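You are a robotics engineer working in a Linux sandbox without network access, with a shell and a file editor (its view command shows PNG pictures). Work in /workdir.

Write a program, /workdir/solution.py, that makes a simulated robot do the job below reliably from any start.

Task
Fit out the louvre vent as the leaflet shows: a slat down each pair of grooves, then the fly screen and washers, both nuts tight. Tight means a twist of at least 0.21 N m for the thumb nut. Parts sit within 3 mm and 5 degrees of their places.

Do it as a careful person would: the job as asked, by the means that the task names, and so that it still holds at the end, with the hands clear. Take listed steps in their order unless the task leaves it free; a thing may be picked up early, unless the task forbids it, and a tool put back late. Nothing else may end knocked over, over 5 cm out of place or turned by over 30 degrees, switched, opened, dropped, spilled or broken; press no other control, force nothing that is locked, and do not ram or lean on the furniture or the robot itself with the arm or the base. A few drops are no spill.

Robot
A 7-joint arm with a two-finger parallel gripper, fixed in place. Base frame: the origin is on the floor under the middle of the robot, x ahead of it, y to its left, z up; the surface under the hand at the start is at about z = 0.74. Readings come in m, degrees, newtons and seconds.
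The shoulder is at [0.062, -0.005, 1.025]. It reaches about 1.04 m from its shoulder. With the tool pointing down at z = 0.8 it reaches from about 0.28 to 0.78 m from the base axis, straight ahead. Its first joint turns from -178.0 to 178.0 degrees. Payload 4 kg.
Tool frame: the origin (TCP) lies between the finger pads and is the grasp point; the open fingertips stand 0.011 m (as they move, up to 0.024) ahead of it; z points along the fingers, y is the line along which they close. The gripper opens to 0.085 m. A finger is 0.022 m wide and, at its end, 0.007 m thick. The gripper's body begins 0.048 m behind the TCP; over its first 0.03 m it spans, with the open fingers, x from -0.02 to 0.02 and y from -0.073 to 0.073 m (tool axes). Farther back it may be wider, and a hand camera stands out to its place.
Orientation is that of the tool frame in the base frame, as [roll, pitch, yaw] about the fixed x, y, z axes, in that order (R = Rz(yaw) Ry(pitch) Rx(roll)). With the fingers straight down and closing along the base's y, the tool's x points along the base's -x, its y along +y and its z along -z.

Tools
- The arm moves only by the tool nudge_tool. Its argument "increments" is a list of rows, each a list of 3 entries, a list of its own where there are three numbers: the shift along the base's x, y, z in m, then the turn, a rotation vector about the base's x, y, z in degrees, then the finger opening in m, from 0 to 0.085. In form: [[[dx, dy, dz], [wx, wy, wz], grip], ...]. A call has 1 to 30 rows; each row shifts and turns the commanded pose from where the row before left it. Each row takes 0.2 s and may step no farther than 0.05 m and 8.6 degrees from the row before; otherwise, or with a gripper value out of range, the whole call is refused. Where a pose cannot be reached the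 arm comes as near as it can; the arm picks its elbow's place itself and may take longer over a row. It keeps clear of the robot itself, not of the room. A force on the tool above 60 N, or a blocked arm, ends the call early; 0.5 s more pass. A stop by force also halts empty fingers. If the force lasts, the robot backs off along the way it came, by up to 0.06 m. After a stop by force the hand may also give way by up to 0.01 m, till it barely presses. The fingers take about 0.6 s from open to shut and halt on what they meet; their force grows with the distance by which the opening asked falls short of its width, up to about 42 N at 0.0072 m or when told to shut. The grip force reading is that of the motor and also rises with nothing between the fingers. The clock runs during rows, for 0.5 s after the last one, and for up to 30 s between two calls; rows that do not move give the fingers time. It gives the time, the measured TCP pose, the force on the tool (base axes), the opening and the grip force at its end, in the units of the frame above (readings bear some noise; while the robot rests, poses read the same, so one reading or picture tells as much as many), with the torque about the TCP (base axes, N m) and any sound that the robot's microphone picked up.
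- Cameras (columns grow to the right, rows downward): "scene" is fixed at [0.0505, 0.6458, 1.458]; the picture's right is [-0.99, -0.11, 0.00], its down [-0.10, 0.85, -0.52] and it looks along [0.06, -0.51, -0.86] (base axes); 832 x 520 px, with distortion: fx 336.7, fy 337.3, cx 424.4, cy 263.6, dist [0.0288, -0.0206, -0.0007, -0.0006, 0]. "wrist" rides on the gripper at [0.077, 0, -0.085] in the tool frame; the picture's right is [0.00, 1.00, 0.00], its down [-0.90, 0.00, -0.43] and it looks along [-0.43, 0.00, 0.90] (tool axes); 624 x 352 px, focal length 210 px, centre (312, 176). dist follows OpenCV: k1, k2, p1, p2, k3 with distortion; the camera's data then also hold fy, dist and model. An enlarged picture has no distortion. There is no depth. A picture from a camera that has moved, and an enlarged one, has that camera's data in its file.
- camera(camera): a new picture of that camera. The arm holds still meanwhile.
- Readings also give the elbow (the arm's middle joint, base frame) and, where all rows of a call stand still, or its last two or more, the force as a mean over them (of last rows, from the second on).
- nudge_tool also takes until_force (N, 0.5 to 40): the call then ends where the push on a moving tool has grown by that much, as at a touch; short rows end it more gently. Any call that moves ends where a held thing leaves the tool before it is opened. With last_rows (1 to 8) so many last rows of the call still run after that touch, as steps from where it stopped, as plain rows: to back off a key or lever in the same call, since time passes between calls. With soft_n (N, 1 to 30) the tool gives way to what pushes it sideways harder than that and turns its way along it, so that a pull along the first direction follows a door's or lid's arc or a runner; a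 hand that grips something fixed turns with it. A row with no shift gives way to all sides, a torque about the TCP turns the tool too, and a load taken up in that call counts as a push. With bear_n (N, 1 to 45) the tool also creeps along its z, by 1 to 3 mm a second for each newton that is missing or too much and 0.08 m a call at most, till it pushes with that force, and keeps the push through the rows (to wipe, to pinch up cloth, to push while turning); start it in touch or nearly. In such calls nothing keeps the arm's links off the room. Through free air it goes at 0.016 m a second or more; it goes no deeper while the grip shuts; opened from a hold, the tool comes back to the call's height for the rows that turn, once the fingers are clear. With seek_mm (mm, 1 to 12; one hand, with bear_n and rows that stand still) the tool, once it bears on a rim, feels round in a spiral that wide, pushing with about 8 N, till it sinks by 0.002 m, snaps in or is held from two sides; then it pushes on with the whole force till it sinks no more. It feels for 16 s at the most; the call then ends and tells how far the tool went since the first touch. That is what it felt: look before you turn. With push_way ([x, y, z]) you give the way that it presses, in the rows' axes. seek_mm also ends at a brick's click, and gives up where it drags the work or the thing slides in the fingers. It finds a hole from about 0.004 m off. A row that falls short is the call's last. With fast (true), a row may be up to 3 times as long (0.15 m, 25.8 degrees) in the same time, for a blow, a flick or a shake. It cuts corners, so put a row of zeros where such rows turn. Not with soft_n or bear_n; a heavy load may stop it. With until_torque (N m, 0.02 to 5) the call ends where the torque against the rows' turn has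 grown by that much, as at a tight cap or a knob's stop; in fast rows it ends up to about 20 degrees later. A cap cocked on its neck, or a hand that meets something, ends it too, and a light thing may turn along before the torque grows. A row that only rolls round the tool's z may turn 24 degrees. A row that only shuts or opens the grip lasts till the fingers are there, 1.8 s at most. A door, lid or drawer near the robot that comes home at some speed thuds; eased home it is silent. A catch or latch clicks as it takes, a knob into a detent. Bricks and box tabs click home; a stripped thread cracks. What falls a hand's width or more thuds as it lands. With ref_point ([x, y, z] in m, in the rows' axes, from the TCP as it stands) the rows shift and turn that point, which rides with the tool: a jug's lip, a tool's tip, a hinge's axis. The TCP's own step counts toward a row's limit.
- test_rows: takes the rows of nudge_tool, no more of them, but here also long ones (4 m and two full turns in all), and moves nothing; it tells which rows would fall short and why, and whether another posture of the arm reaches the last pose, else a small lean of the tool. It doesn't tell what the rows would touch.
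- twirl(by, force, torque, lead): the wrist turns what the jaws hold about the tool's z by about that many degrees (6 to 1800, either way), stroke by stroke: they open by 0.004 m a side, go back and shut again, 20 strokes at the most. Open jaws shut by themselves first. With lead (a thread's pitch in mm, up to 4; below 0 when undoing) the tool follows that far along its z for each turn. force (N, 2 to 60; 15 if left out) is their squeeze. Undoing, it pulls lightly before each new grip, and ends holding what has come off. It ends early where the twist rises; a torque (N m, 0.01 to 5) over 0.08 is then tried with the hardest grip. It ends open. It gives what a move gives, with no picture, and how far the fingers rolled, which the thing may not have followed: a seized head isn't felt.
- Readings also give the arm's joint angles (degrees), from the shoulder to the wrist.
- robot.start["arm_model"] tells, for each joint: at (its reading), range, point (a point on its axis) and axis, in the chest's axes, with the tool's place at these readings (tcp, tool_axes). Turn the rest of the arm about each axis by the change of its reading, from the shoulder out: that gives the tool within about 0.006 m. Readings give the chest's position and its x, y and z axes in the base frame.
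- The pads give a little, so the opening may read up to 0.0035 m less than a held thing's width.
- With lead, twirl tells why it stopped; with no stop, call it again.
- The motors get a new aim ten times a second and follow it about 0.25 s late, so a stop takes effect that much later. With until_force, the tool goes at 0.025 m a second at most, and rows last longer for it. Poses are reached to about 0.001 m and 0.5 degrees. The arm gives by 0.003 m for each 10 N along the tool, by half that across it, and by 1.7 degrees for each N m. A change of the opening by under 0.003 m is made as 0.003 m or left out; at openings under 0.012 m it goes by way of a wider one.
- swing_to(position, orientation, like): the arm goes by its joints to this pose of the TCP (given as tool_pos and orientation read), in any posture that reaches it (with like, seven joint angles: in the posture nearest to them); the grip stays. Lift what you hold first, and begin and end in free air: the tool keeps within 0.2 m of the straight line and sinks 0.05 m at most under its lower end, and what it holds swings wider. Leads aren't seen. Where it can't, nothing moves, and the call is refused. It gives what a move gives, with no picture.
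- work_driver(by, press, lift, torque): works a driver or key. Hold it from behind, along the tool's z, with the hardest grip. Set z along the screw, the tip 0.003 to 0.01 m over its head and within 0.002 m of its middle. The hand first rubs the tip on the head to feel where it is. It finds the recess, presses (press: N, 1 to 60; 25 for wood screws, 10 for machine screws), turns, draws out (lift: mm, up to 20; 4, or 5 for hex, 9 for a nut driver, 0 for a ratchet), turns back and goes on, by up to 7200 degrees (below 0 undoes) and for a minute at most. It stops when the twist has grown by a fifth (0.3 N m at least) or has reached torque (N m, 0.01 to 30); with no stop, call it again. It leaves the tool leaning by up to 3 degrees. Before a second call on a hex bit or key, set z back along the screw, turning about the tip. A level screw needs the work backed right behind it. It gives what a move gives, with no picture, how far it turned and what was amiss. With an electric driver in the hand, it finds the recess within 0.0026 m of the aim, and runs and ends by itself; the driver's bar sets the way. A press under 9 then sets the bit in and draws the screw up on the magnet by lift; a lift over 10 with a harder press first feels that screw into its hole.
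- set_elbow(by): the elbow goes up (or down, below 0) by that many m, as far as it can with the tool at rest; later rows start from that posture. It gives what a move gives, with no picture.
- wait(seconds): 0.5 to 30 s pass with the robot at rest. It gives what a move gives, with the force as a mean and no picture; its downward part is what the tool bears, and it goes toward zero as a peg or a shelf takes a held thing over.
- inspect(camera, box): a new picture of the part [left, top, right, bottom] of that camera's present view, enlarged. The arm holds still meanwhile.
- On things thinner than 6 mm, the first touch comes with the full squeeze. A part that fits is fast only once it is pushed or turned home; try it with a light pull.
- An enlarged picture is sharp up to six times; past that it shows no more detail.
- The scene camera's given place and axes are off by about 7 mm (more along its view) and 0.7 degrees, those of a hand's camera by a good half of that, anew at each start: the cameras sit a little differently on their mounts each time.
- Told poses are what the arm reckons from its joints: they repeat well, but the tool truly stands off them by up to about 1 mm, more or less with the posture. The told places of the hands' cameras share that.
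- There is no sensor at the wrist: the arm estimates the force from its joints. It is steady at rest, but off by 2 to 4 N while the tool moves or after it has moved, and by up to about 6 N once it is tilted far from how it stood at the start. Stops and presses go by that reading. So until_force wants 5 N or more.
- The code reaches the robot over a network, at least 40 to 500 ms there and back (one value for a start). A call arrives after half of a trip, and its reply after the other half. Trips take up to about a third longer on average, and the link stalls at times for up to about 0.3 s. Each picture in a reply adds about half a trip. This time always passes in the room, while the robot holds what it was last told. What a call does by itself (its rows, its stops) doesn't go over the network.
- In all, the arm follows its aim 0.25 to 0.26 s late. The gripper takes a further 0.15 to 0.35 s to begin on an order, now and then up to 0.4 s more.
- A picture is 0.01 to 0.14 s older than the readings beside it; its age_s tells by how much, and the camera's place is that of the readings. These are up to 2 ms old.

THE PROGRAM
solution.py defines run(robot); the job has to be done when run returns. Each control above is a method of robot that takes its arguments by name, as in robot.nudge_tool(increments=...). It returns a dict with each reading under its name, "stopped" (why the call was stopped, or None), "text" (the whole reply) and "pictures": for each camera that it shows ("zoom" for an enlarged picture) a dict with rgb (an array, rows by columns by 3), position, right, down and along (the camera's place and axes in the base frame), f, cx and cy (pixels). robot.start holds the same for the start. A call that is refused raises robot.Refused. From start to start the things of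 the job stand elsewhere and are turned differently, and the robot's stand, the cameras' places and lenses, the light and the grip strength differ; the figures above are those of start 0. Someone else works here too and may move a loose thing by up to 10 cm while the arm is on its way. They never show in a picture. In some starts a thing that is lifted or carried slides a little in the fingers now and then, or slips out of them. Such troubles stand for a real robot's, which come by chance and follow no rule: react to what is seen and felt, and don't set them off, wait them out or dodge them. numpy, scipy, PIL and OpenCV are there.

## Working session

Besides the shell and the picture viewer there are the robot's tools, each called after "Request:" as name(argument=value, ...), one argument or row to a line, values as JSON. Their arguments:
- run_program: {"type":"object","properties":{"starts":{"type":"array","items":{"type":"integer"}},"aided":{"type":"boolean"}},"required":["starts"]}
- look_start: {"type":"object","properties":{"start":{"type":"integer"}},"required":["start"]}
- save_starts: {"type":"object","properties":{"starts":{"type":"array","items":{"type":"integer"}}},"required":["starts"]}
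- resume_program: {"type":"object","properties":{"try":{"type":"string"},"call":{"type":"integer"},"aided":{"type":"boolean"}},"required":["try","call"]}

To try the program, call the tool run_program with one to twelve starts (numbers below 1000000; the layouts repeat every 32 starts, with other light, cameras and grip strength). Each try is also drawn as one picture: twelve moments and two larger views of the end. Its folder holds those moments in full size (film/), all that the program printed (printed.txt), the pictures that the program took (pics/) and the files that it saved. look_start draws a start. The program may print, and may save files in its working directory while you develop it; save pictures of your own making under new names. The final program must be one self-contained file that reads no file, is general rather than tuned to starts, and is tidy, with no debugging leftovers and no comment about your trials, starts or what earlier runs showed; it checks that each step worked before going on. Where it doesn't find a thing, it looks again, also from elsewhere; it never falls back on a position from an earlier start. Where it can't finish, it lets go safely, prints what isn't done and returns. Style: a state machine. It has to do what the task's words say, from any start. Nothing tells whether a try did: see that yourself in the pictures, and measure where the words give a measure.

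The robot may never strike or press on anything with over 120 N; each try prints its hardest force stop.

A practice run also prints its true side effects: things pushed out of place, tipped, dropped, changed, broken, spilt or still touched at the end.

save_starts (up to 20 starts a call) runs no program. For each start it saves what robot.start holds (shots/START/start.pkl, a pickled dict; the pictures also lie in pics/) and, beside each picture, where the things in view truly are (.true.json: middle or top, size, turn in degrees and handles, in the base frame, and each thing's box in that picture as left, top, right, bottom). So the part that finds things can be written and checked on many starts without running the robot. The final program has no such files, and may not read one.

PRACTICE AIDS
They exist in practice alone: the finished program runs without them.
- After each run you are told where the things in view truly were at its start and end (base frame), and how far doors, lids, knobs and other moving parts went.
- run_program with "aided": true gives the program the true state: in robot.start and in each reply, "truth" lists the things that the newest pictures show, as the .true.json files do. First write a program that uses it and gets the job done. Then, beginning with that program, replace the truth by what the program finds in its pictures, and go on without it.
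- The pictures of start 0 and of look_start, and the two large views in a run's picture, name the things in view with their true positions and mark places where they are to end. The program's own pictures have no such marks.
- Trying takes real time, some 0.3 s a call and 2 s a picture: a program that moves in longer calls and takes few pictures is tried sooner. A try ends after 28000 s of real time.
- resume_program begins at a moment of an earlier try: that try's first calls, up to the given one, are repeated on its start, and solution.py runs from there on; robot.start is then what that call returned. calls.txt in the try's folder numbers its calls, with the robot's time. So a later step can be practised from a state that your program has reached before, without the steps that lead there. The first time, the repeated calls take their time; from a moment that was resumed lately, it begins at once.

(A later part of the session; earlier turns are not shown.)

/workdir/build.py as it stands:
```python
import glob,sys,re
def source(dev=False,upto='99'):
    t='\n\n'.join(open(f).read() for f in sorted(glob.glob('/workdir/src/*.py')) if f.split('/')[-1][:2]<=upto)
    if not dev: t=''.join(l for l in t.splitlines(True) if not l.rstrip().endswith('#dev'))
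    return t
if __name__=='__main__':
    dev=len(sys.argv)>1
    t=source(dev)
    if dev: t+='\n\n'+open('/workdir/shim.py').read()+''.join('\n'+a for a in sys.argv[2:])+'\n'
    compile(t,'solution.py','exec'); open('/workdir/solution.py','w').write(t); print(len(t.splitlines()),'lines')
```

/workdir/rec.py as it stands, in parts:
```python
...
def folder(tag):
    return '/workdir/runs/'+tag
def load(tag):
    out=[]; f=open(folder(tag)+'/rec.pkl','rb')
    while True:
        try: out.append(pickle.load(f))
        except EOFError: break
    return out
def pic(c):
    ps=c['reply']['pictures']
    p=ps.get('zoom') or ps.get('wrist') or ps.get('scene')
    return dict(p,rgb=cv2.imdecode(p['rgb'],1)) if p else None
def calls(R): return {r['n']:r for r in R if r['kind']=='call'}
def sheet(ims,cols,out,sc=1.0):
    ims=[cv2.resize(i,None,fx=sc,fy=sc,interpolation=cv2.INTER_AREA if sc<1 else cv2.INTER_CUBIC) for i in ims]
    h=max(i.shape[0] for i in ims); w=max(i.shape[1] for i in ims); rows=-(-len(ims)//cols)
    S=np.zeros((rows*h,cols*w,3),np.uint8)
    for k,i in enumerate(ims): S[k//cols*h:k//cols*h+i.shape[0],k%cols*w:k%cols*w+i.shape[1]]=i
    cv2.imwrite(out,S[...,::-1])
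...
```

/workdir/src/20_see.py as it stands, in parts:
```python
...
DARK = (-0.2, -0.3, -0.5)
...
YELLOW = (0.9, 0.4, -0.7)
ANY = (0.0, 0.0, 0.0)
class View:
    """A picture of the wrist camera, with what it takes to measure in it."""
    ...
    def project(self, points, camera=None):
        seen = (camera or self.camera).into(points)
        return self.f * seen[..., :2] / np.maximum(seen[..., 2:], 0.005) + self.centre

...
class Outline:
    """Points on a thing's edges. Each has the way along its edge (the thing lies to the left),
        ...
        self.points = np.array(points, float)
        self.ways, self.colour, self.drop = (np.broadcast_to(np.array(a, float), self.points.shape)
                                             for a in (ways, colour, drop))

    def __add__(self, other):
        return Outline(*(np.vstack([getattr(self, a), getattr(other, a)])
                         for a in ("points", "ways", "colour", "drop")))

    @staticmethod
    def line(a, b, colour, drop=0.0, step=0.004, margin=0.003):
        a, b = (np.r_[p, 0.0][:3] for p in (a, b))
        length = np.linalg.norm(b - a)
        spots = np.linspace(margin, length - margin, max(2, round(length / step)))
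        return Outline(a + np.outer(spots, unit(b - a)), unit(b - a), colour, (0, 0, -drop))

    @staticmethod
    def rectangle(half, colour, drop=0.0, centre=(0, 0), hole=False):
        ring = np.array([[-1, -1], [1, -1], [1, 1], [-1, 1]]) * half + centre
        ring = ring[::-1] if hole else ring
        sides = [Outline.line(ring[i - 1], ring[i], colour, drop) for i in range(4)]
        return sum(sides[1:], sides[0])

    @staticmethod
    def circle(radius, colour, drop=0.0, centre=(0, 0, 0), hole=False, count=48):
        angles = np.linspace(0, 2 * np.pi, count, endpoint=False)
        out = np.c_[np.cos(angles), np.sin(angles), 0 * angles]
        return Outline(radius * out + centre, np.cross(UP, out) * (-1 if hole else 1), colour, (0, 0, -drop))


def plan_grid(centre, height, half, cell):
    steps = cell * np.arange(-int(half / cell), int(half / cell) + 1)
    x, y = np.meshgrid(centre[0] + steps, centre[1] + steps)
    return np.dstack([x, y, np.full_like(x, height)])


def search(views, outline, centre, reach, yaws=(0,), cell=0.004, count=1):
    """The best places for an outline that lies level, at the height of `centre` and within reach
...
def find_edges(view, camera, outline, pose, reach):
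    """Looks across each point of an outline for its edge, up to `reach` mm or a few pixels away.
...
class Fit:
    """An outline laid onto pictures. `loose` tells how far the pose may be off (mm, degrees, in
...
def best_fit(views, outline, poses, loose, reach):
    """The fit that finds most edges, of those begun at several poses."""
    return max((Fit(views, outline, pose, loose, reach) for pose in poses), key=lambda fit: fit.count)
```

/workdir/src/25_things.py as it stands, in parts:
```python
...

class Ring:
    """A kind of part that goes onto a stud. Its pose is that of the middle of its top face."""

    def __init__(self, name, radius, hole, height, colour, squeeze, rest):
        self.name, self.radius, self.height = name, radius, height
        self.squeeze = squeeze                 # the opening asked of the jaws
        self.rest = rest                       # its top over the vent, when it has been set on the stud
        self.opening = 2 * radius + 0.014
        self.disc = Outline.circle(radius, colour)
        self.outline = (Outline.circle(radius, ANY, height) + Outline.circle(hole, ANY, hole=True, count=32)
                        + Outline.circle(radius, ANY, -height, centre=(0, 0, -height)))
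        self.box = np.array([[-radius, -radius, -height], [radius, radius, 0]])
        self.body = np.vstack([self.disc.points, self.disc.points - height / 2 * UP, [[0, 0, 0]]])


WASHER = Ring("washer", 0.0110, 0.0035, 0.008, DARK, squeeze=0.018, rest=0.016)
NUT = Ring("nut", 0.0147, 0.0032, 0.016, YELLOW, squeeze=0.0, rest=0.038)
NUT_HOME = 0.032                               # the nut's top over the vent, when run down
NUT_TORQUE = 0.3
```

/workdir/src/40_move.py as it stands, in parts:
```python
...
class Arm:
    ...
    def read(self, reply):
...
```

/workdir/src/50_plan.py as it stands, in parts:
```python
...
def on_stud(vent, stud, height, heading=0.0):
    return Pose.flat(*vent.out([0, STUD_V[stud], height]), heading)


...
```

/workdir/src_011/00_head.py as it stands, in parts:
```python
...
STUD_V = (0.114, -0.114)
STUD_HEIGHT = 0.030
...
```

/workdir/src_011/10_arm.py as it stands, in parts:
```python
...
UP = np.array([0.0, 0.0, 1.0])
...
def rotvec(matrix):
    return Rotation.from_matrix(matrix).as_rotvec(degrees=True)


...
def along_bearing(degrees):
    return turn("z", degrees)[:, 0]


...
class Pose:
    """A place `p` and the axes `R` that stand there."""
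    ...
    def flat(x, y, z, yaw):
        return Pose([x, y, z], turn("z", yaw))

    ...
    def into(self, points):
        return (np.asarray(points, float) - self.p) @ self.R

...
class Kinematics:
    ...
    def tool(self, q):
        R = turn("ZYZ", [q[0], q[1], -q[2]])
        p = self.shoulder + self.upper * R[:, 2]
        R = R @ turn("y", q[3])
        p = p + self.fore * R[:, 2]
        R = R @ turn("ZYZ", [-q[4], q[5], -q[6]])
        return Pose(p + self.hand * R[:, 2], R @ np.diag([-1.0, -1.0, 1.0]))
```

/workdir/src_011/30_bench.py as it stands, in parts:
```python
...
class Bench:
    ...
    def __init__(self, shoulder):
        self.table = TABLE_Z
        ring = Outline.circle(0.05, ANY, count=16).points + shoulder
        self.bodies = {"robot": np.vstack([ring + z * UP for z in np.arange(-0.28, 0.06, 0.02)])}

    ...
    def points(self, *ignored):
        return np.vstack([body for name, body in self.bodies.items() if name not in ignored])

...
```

View /workdir/v2.png

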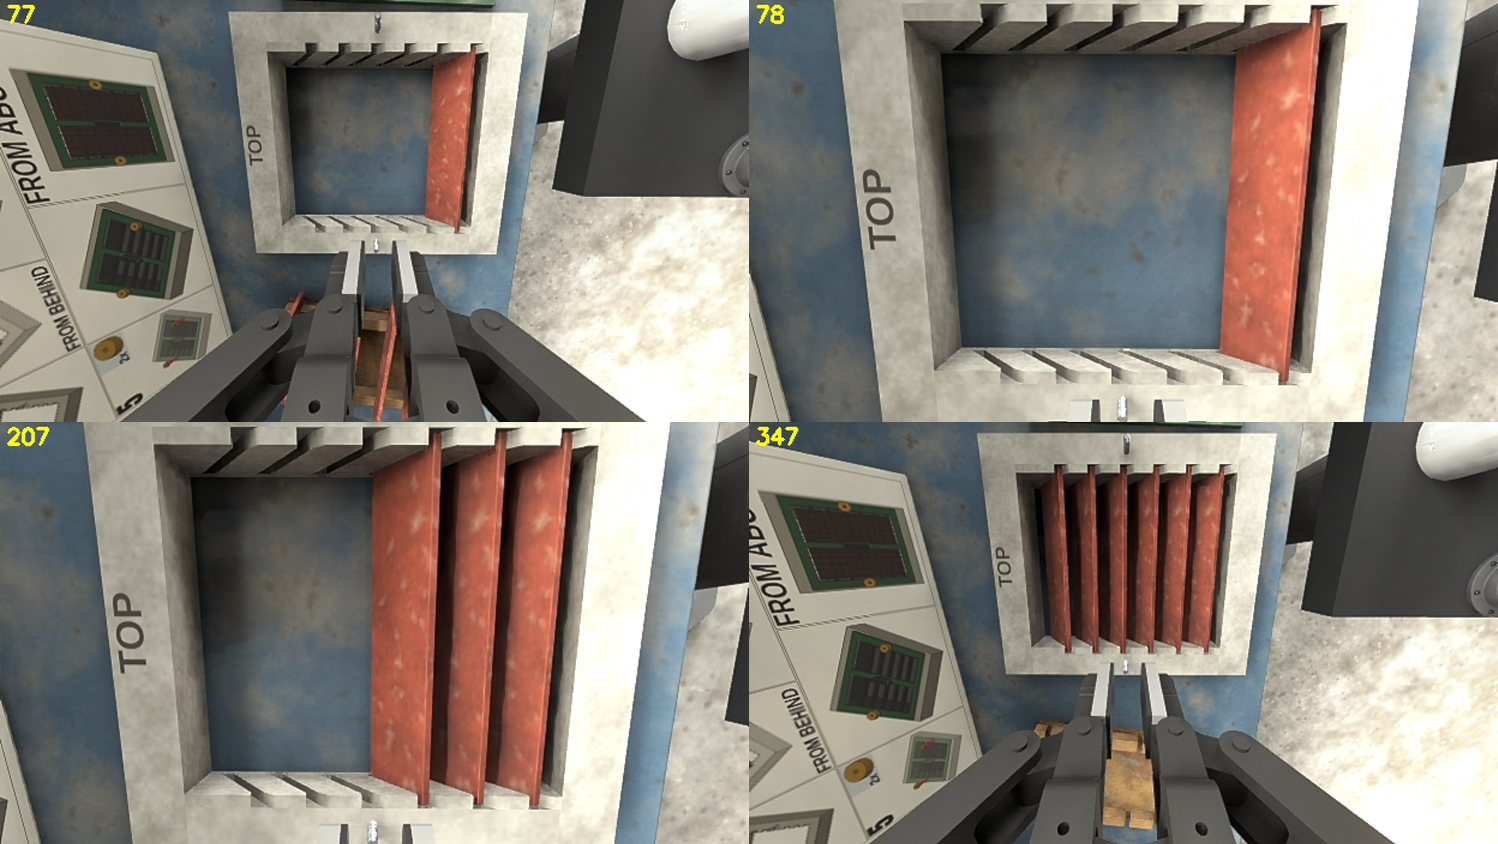

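```bash
cd /workdir && cat > t14.py <<'EOF'
from rec import *
import re
def mount_of(tag):
    for l in open(folder(tag)+'/log.txt'):
        if ' mount ' in l: return np.array(re.search(r'mount \[(.*?)\]',l).group(1).split(),float)
def getview(C,n,mount):
    k=n
    while not C[k]['reply'].get('tool_pos'): k-=1
    return View(pic(C[n]),mount,C[k]['reply']['finger_gap'])
def polygon(radius,sides,colour,drop=0.0,height=0.0):
    ring=[radius*along_bearing(a)+height*UP for a in (np.arange(sides)+0.5)*360/sides]
    L=[Outline.line(ring[i-1],ring[i],colour,drop,0.0015,0.001) for i in range(sides)]
    return sum(L[1:],L[0])
if __name__=='__main__':
  for tag in ['012_start3','012_start6','012_start2']:
    R=load(tag); C=calls(R); m=mount_of(tag)
    F=[r for r in R if r['kind']=='fit' and 'take_ring' in r['text'] and np.abs(r['outline'][0]).max()>0.014]
    for g in (F[:3],F[3:6]):
        V=[getview(C,r['n'],m) for r in g]; p0=Pose(*g[-1]['pose'])
        for Rr,rr in [(0.0149,0.0032),(0.015,0.0032),(0.015,0.0033),(0.015,0.0034),(0.0151,0.0033)]:
            o=polygon(Rr,12,ANY,0.016)+polygon(Rr,12,ANY,-0.016,-0.016)+Outline.circle(rr,ANY,hole=True,count=32)
            out=[]
            for v in V:
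                f=best_fit([v],o,[p0*Pose.flat(0,0,0,a) for a in (0,10,20)],(3,3,3,0,3,10),2)
                out.append('%s t%.1f y%.1f s%.2f/%d'%(np.round(p0.into(f.pose.p)*1e3,2),rotvec(p0.R.T@f.pose.R)[1],f.pose.yaw%30,f.support,f.count))
            print(tag,g[0]['n'],Rr,rr,*out)
EOF
python t14.py
```

```text
012_start3 461 0.0149 0.0032 [-0.84  0.05 -1.32] t5.3 y4.2 s0.80/94 [0.4  0.05 0.99] t0.1 y4.8 s0.79/93 [0.55 0.02 0.67] t0.0 y4.8 s0.88/92
012_start3 461 0.015 0.0032 [-1.18  0.06 -2.09] t5.4 y4.3 s0.80/94 [-0.1   0.03  0.26] t0.1 y4.8 s0.79/93 [0.05 0.01 0.08] t0.0 y4.8 s0.88/92
012_start3 461 0.015 0.0033 [-1.48 -0.02 -2.89] t5.0 y4.7 s0.79/93 [-0.11  0.03  0.25] t0.1 y4.8 s0.79/93 [0.04 0.   0.07] t0.0 y4.8 s0.88/92
012_start3 461 0.015 0.0034 [-1.63 -0.03 -3.34] t5.0 y4.5 s0.81/95 [-0.12  0.03  0.21] t0.1 y4.8 s0.79/93 [0.03 0.01 0.04] t0.0 y4.8 s0.88/92
012_start3 461 0.0151 0.0033 [-1.88 -0.04 -3.83] t5.0 y4.6 s0.79/92 [-0.58  0.02 -0.46] t0.1 y4.8 s0.79/93 [-0.44 -0.01 -0.5 ] t0.0 y4.8 s0.88/92
012_start3 505 0.0149 0.0032 [-0.57 -0.15 -0.98] t5.3 y2.3 s0.80/94 [0.72 0.08 0.89] t0.1 y2.5 s0.79/92 [0.74 0.04 0.88] t0.1 y2.5 s0.88/92
012_start3 505 0.015 0.0032 [-0.84 -0.12 -1.58] t4.9 y1.8 s0.79/92 [0.23 0.06 0.16] t0.1 y2.5 s0.79/92 [0.26 0.02 0.3 ] t0.1 y2.5 s0.88/92
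012_start3 505 0.015 0.0033 [-0.89 -0.18 -1.8 ] t3.2 y2.4 s0.86/101 [0.22 0.06 0.17] t0.1 y2.5 s0.79/92 [0.24 0.02 0.29] t0.0 y2.5 s0.88/92
012_start3 505 0.015 0.0034 [-1.41 -0.21 -3.09] t4.9 y2.6 s0.80/94 [-0.42  0.08 -0.81] t1.0 y2.4 s0.82/96 [0.32 0.04 0.36] t-0.0 y29.8 s0.86/94
012_start3 505 0.0151 0.0033 [-1.32 -0.19 -2.81] t3.2 y2.4 s0.87/102 [-0.25  0.04 -0.52] t0.1 y2.5 s0.79/92 [-0.23  0.01 -0.27] t0.0 y2.5 s0.88/92
012_start6 431 0.0149 0.0032 [ 0.06 -0.17 -0.55] t4.3 y17.5 s0.80/94 [0.55 0.07 0.12] t1.5 y17.3 s0.84/98 [1.06 0.01 1.24] t0.1 y16.7 s0.88/95
012_start6 431 0.015 0.0032 [-0.42 -0.19 -1.59] t4.4 y17.3 s0.77/90 [0.92 0.04 0.62] t0.1 y16.7 s0.84/98 [0.52 0.   0.62] t0.1 y16.8 s0.87/94
012_start6 431 0.015 0.0033 [-0.51 -0.17 -1.85] t3.8 y17.3 s0.83/97 [0.85 0.04 0.54] t0.1 y16.7 s0.82/96 [0.49 0.   0.6 ] t0.1 y16.7 s0.87/94
012_start6 431 0.015 0.0034 [-0.73 -0.15 -2.51] t3.6 y16.8 s0.81/95 [-0.63 -0.01 -1.59] t2.0 y17.2 s0.79/93 [0.5  0.   0.59] t0.1 y16.7 s0.87/94
012_start6 431 0.0151 0.0033 [-0.9  -0.18 -2.71] t3.5 y17.0 s0.85/100 [ 0.32  0.03 -0.19] t0.1 y16.7 s0.82/96 [-0.04 -0.01 -0.02] t0.1 y16.7 s0.88/95
012_start6 486 0.0149 0.0032 [-0.08 -0.06 -0.32] t4.4 y18.5 s0.98/105 [ 0.46 -0.03  0.66] t1.8 y20.0 s0.84/98 [0.03 0.1  0.  ] t2.2 y19.4 s0.81/95
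012_start6 486 0.015 0.0032 [-0.53 -0.04 -1.59] t4.5 y18.8 s0.97/104 [0.31 0.02 0.39] t0.5 y19.0 s0.84/98 [-0.25  0.1  -0.44] t1.8 y19.3 s0.84/98
012_start6 486 0.015 0.0033 [-0.62 -0.1  -1.93] t4.3 y18.7 s0.97/104 [0.32 0.01 0.42] t0.4 y19.0 s0.82/96 [-0.28  0.05 -0.49] t1.6 y18.8 s0.87/102
012_start6 486 0.015 0.0034 [-0.69 -0.06 -2.25] t4.3 y18.8 s0.94/101 [-0.26  0.   -0.69] t1.6 y19.0 s0.85/99 [-0.78  0.01 -1.32] t2.3 y19.0 s0.75/88
012_start6 486 0.0151 0.0033 [-0.98 -0.1  -2.92] t4.2 y18.5 s0.99/106 [ 0.02 -0.   -0.13] t0.1 y19.0 s0.88/103 [0.05 0.04 0.02] t0.2 y19.1 s0.87/101
012_start2 422 0.0149 0.0032 [-0.4  -0.01 -0.77] t4.7 y21.7 s0.83/97 [ 0.54 -0.27  0.51] t0.2 y23.3 s0.80/94 [ 0.62 -0.05  0.78] t0.0 y23.3 s0.87/93
012_start2 422 0.015 0.0032 [-0.89  0.01 -1.95] t4.7 y21.9 s0.82/96 [ 0.14 -0.29 -0.12] t0.1 y23.3 s0.81/95 [ 0.14 -0.03  0.19] t-0.0 y23.3 s0.87/93
012_start2 422 0.015 0.0033 [-1.01 -0.04 -2.26] t4.3 y23.0 s0.88/94 [ 0.19 -0.29 -0.02] t-0.1 y23.2 s0.80/94 [ 0.13 -0.04  0.2 ] t-0.0 y23.3 s0.87/93
012_start2 422 0.015 0.0034 [-1.   -0.03 -2.42] t4.0 y21.2 s0.83/97 [-0.54 -0.27 -1.19] t1.1 y23.5 s0.80/94 [ 0.11 -0.03  0.16] t-0.0 y23.3 s0.87/93
012_start2 422 0.0151 0.0033 [-1.59 -0.03 -3.7 ] t4.3 y23.4 s0.85/99 [-0.32 -0.28 -0.8 ] t-0.0 y23.3 s0.81/95 [-0.37 -0.03 -0.41] t-0.0 y23.3 s0.88/94
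012_start2 459 0.0149 0.0032 [-0.    0.2  -0.52] t3.9 y5.3 s1.00/107 [-0.45  0.19 -1.37] t4.4 y4.3 s0.74/79 [ 0.01  0.03 -0.04] t1.6 y6.0 s0.86/101
012_start2 459 0.015 0.0032 [-0.39  0.22 -1.72] t3.8 y5.3 s1.00/107 [-0.85  0.22 -2.14] t4.1 y4.4 s0.72/77 [-0.43  0.03 -0.74] t1.7 y6.0 s0.85/100
012_start2 459 0.015 0.0033 [-0.41  0.16 -1.82] t3.8 y5.3 s1.00/107 [-0.57  0.06 -1.64] t3.1 y5.8 s0.88/94 [0.05 0.03 0.01] t0.3 y5.3 s0.87/100
012_start2 459 0.015 0.0034 [-0.51  0.18 -2.24] t3.8 y5.5 s1.00/107 [-0.92  0.06 -2.41] t3.7 y4.7 s0.83/89 [-0.94  0.04 -1.71] t2.3 y5.6 s0.77/90
012_start2 459 0.0151 0.0033 [-0.77  0.17 -2.89] t3.7 y5.3 s1.00/107 [-0.82  0.07 -2.12] t2.8 y6.2 s0.88/94 [-0.71  0.04 -1.23] t1.2 y5.7 s0.85/100
```

```bash
cd /workdir && cat > t15.py <<'EOF'
from t14 import *
def draw(v,rgb,o,pose,sc=1):
    im=cv2.resize(rgb,None,fx=sc,fy=sc,interpolation=cv2.INTER_CUBIC)
    s,f,e,_=find_edges(v,v.camera,o,pose,0.3)
    for p,a,b in zip(v.project(pose.out(o.points)),s,f):
        cv2.circle(im,tuple(np.round((p+.5)*sc-.5).astype(int).tolist()),1,(0,255,0) if b else (255,0,0) if a else (0,0,255),-1)
    return im
if __name__=='__main__':
  ims=[]
  for tag in ['012_start2']:
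    R=load(tag); C=calls(R); m=mount_of(tag)
    F=[r for r in R if r['kind']=='fit' and 'take_ring' in r['text'] and np.abs(r['outline'][0]).max()>0.014]
    g=F[3:6]; p0=Pose(*g[-1]['pose'])
    o=polygon(.015,12,ANY,0.016)+polygon(.015,12,ANY,-0.016,-0.016)+Outline.circle(.0033,ANY,hole=True,count=32)
    for r in g[::2]:
      v=getview(C,r['n'],m)
      for tl in (0,3):
        f=best_fit([v],o,[p0*Pose.flat(0,0,0,a) for a in (0,10,20)],(3,3,3,0,tl,10),2)
        im=draw(v,pic(C[r['n']])['rgb'],o,f.pose,2); c=(v.project(f.pose.p)*2).astype(int)
        ims.append(im[max(0,c[1]-330):c[1]+250,c[0]-320:c[0]+320]); print(p0.into(f.pose.p)*1e3,f.support)
  sheet(ims,2,'v1.png')
EOF
python t15.py
```

```text
[0.27688586 0.11531275 0.34481574] 0.8504672897196262
[-0.41487688  0.15770769 -1.8171443 ] 1.0
[0.17447453 0.01909994 0.21591134] 0.9081632653061225
[0.04880332 0.02816304 0.00858475] 0.8695652173913043
```

View /workdir/v1.png

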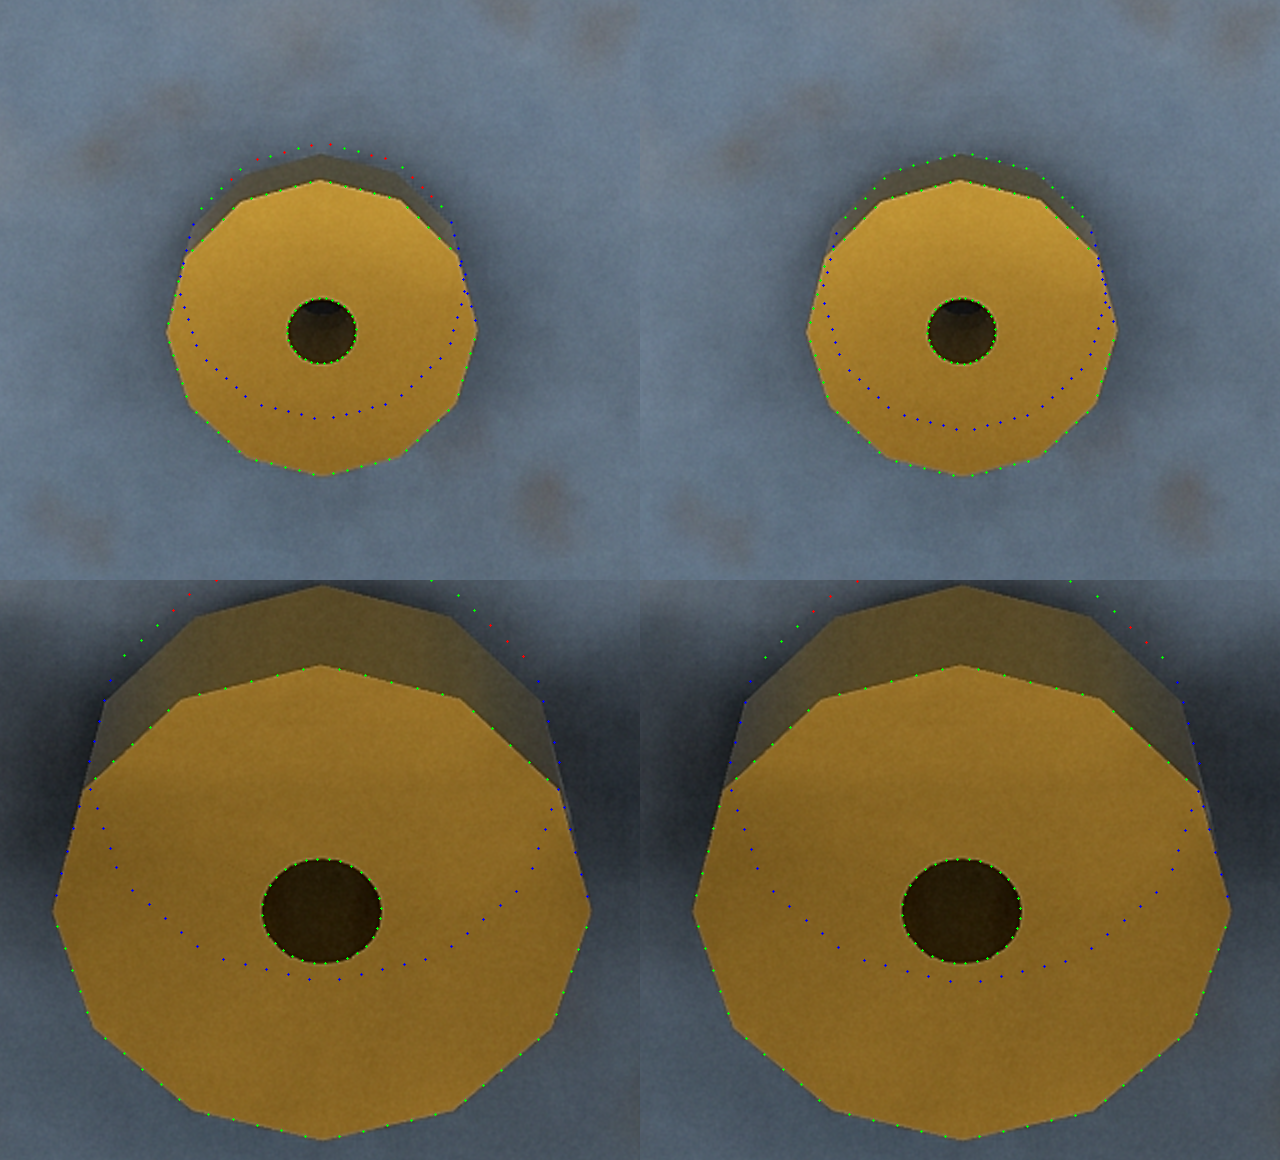

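```bash
cd /workdir && cat > t16.py <<'EOF'
from t14 import *
for tag in ['012_start3','012_start6','012_start2']:
    R=load(tag); C=calls(R); m=mount_of(tag)
    F=[r for r in R if r['kind']=='fit' and 'take_ring' in r['text'] and np.abs(r['outline'][0]).max()>0.014]
    for g in (F[:3],):
        V=[getview(C,r['n'],m) for r in g]; p0=Pose(*g[-1]['pose'])
        for h in (0.011,0.0115,0.012,0.0125):
            o=polygon(.015,12,ANY,h)+polygon(.015,12,ANY,-h,-h)+Outline.circle(.0033,ANY,hole=True,count=32)
            out=[]
            for v in V:
                f=best_fit([v],o,[p0*Pose.flat(0,0,0,a) for a in (0,10,20)],(3,3,3,0,3,10),2)
                out.append('%s t%.1f y%.1f s%.2f/%d'%(np.round(p0.into(f.pose.p)*1e3,2),rotvec(p0.R.T@f.pose.R)[1],f.pose.yaw%30,f.support,f.count))
            print(tag,g[0]['n'],h,*out)
EOF
python t16.py; python - <<'EOF'
from rec import *
R=load('012_start3'); C=calls(R)
print([ (n,c['name']) for n,c in C.items() if n>580])
print([t for t in C[585]['reply']['truth'] if t['name'] in('thumb nut','rubber washer','fly screen')])
EOF
python rec.py 012_start3 585 518 -raw
```

```text
012_start3 461 0.011 [-0.16  0.03  0.24] t0.2 y4.8 s1.00/117 [-0.1   0.03  0.27] t0.1 y4.8 s1.00/117 [ 0.06 -0.    0.1 ] t-0.0 y4.8 s1.00/111
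012_start3 461 0.0115 [-0.33  0.02 -0.17] t0.8 y4.8 s1.00/117 [-0.4   0.   -0.17] t0.6 y4.8 s1.00/117 [-0.14 -0.01 -0.14] t0.3 y4.7 s1.00/111
012_start3 461 0.012 [-0.48  0.01 -0.51] t1.3 y4.7 s1.00/117 [-0.52  0.01 -0.35] t0.8 y4.8 s0.97/113 [-0.08 -0.   -0.07] t0.2 y4.8 s0.91/100
012_start3 461 0.0125 [-0.53  0.02 -0.64] t1.5 y4.7 s0.99/116 [-0.57  0.01 -0.44] t0.9 y4.8 s0.87/102 [-0.01  0.    0.02] t0.1 y4.8 s0.89/97
012_start6 431 0.011 [ 0.7  -0.17  0.83] t0.1 y16.7 s1.00/117 [0.88 0.04 0.58] t0.0 y16.7 s1.00/117 [0.54 0.01 0.65] t0.0 y16.7 s1.00/117
012_start6 431 0.0115 [ 0.5  -0.17  0.38] t0.7 y16.7 s1.00/117 [0.58 0.04 0.16] t0.5 y16.7 s1.00/117 [0.22 0.01 0.28] t0.4 y16.8 s1.00/117
012_start6 431 0.012 [ 0.34 -0.17  0.03] t1.1 y16.7 s1.00/117 [0.48 0.04 0.03] t0.9 y17.6 s0.95/111 [-0.15  0.   -0.12] t0.9 y19.5 s0.94/105
012_start6 431 0.0125 [ 0.19 -0.16 -0.31] t1.6 y17.3 s1.00/117 [ 0.26  0.03 -0.27] t1.2 y18.8 s0.89/104 [0.48 0.   0.57] t0.1 y16.7 s0.89/104
012_start2 422 0.011 [ 0.04 -0.08  0.26] t0.0 y23.4 s1.00/117 [ 0.21 -0.29  0.01] t-0.1 y23.3 s1.00/117 [ 0.16 -0.04  0.23] t-0.1 y23.3 s1.00/117
012_start2 422 0.0115 [-0.12 -0.08 -0.11] t0.6 y23.5 s1.00/117 [-0.03 -0.29 -0.34] t0.3 y23.4 s1.00/117 [-0.11 -0.04 -0.09] t0.3 y23.4 s1.00/117
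012_start2 422 0.012 [-0.25 -0.08 -0.43] t1.1 y23.5 s1.00/117 [-0.05 -0.28 -0.38] t0.8 y22.8 s0.97/114 [-0.28 -0.03 -0.29] t0.8 y21.4 s0.92/108
012_start2 422 0.0125 [-0.36 -0.08 -0.71] t1.5 y23.4 s1.00/117 [-0.25 -0.28 -0.68] t1.1 y21.4 s0.89/104 [ 0.06 -0.04  0.12] t0.1 y23.3 s0.85/99
[(581, 'nudge_tool'), (582, 'nudge_tool'), (583, 'inspect'), (584, 'swing_to'), (585, 'camera')]
[{'name': 'fly screen', 'centre': [0.449, 0.151, 0.81], 'size': [0.25, 0.25, 0.03], 'yaw': -90.0, 'tilt': 0, 'foot_top_z': [0.795, 0.825]}, {'name': 'rubber washer', 'centre': [0.45, 0.035, 0.807], 'size': [0.022, 0.022, 0.008], 'yaw': -114.0, 'tilt': 0, 'foot_top_z': [0.803, 0.811]}, {'name': 'rubber washer', 'centre': [0.449, 0.264, 0.807], 'size': [0.022, 0.022, 0.008], 'yaw': -157.0, 'tilt': 0, 'foot_top_z': [0.803, 0.811]}, {'name': 'thumb nut', 'centre': [0.45, 0.264, 0.819], 'size': [0.03, 0.03, 0.016], 'yaw': 109.0, 'tilt': 0, 'foot_top_z': [0.811, 0.827]}, {'name': 'thumb nut', 'centre': [0.453, 0.076, 0.807], 'size': [0.03, 0.03, 0.016], 'yaw': 64.0, 'tilt': 180, 'foot_top_z': [0.799, 0.815]}]
```

View /workdir/v1.png

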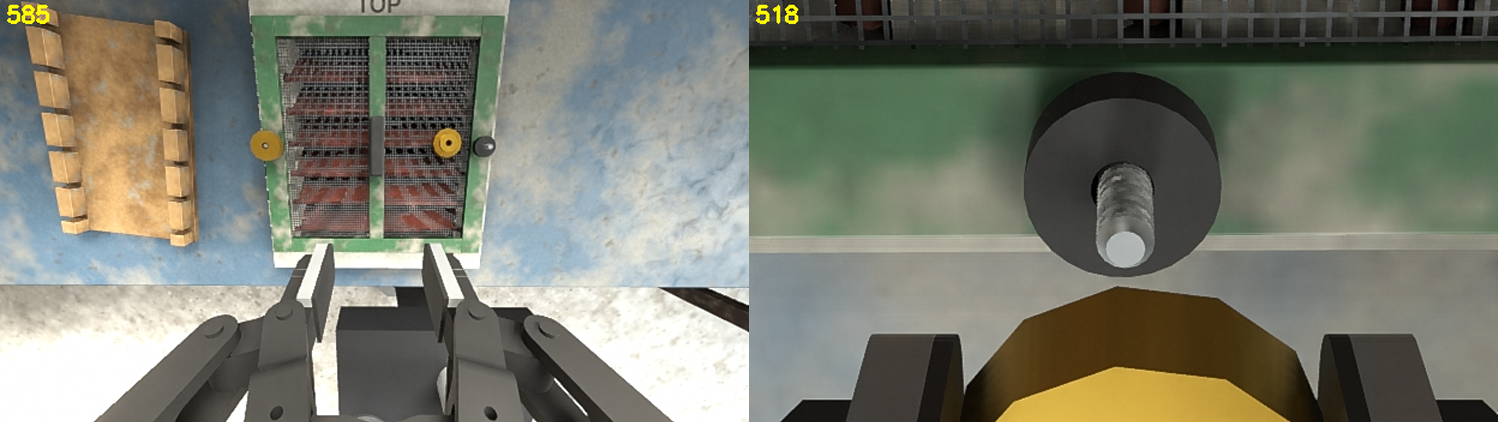

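```bash
cd /workdir && python - <<'EOF'
p='src/20_see.py'; t=open(p).read()
a=t.index("    @staticmethod\n    def circle("); b=t.index("def plan_grid")
t=t[:a]+'''    @staticmethod
    def circle(radius, colour, drop=0.0, centre=(0, 0, 0), hole=False, sides=48):
        """A circle, or with few sides a polygon that has a side square to the x axis."""
        angles = np.radians(np.arange(48) * 7.5 + 1.875 * (sides < 48) * 2)
        facing = np.round(angles * sides / (2 * np.pi)) * 2 * np.pi / sides
        out, normal = (np.c_[np.cos(a), np.sin(a), 0 * a] for a in (angles, facing))
        out *= radius * np.cos(np.pi / sides) / np.cos(angles - facing)[:, None]
        return Outline(out + centre, np.cross(UP, normal) * (-1 if hole else 1), colour, (0, 0, -drop))


'''+t[b:]
t=t.replace("1.875 * (sides < 48) * 2","3.75 * (sides < 48)")
open(p,'w').write(t)
p='src/30_bench.py'; t=open(p).read()
t=t.replace("Outline.circle(0.05, ANY, count=16).points + shoulder","Outline.circle(0.05, ANY).points[::3] + shoulder")
open(p,'w').write(t)
p='src/25_things.py'; t=open(p).read()
a=t.index("class Ring:"); b=t.index("NUT_HOME")
t=t[:a]+'''class Ring:
    """A kind of part that goes onto a stud. Its pose is that of the middle of its top face."""

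    def __init__(self, name, radius, sides, hole, head, height, colour, squeeze, rest):
        self.name, self.radius, self.height = name, radius, height
        self.head = head                       # the height of the part that is gripped
        self.pitch = 360 / sides               # it looks the same when turned by this
        self.squeeze = squeeze                 # the opening asked of the jaws
        self.rest = rest                       # its top over the vent, when it has been set on the stud
        self.opening = 2 * radius + 0.014
        self.disc = Outline.circle(radius - 0.0002, colour)
        self.outline = (Outline.circle(radius, ANY, head, sides=sides) + Outline.circle(hole, ANY, hole=True)
                        + Outline.circle(radius, ANY, -head, (0, 0, -head), sides=sides))
        self.box = np.array([[-radius, -radius, -height], [radius, radius, 0]])
        self.body = np.vstack([self.disc.points, self.disc.points - head * UP, [[0, 0, 0]]])

    def turns(self, pose):
        """The poses from which a fit finds how the sides stand."""
        return [pose * Pose.flat(0, 0, 0, yaw) for yaw in (0, -10, 10)[:1 + 2 * (self.pitch > 10)]]


WASHER = Ring("washer", 0.011, 48, 0.0035, 0.008, 0.008, DARK, squeeze=0.018, rest=0.016)
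NUT = Ring("nut", 0.015, 12, 0.0033, 0.011, 0.016, YELLOW, squeeze=0.0, rest=0.038)
'''+t[b:]
open(p,'w').write(t)
EOF
cat > t17.py <<'EOF'
from t15 import *
ims=[]
for tag in ['012_start3','012_start6','012_start2','012_start10']:
    R=load(tag); C=calls(R); m=mount_of(tag)
    st=[int(l.split()[0]) for l in open(folder(tag)+'/log.txt') if 'STATE fit_ring' in l]
    for s in st:
        r=[r for r in R if r['kind']=='fit' and 'measure_vent' in r['text'] and r['n']>s][0]
        vent=Pose(*r['pose']); v=getview(C,r['n']+1,m)
        stud=min((0,1),key=lambda i:np.linalg.norm(vent.out([0,STUD_V[i],0])-v.tool.p))
        p=on_stud(vent,stud,STUD_HEIGHT,v.tool.yaw); out=[]
        for rad in (0.0016,0.0018,0.002):
            f=Fit([v],Outline.circle(rad,ANY),p,(1.5,1.5,0,0,0,0),1.2); out.append('%s %.2f'%(np.round(p.into(f.pose.p)[:2]*1e3,2),f.support))
        o=Outline.circle(.0018,ANY); f=Fit([v],o,p,(1.5,1.5,0,0,0,0),1.2)
        print(tag,s,stud,*out); im=draw(v,pic(C[r['n']+1])['rgb'],o,f.pose,3); c=(v.project(f.pose.p)*3).astype(int); ims.append(im[c[1]-150:c[1]+100,c[0]-125:c[0]+125])
sheet(ims,4,'v1.png')
EOF
python t17.py
```

```text
012_start3 406 0 [ 0.09 -0.06] 0.42 [0.24 0.31] 0.56 [0.03 0.38] 1.00
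012_start3 440 1 [-0.35  0.03] 0.48 [ 0.42 -0.17] 0.60 [ 0.2  -0.11] 1.00
012_start3 470 0 [0.38 0.18] 0.44 [0.16 0.22] 0.62 [-0.07  0.29] 0.98
012_start3 513 1 [0.46 0.06] 0.44 [ 0.27 -0.23] 0.62 [ 0.06 -0.15] 0.94
012_start6 379 0 [0.06 0.36] 0.48 [0.29 0.23] 0.58 [0.56 0.13] 0.85
012_start6 409 1 [ 0.28 -0.16] 0.46 [0.63 0.07] 0.65 [0.49 0.22] 1.00
012_start6 440 0 [ 0.04 -0.1 ] 0.42 [0.25 0.  ] 0.58 [0.53 0.07] 0.88
012_start6 495 1 [-0.81 -0.02] 0.23 [0.54 0.3 ] 0.54 [0.31 0.32] 0.46
012_start2 374 0 [-0.34  0.12] 0.46 [0.41 0.25] 0.62 [0.18 0.23] 1.00
012_start2 404 1 [0.1  0.16] 0.44 [ 0.67 -0.03] 0.58 [ 0.47 -0.07] 1.00
012_start2 430 0 [-0.25 -0.14] 0.44 [ 0.36 -0.04] 0.54 [0.2  0.13] 0.98
012_start2 470 1 [ 0.74 -0.14] 0.56 [ 0.51 -0.13] 0.65 [ 0.29 -0.06] 0.65
012_start10 376 0 [-0.04  0.04] 0.46 [ 0.18 -0.04] 0.62 [ 0.42 -0.05] 0.81
012_start10 405 1 [-0.02  0.16] 0.44 [0.21 0.16] 0.56 [0.51 0.16] 1.00
012_start10 436 0 [0. 0.] 0.00 [0. 0.] 0.00 [0. 0.] 0.00
012_start10 506 1 [-0.25  0.  ] 0.46 [ 0.45 -0.03] 0.58 [0.28 0.13] 1.00
```

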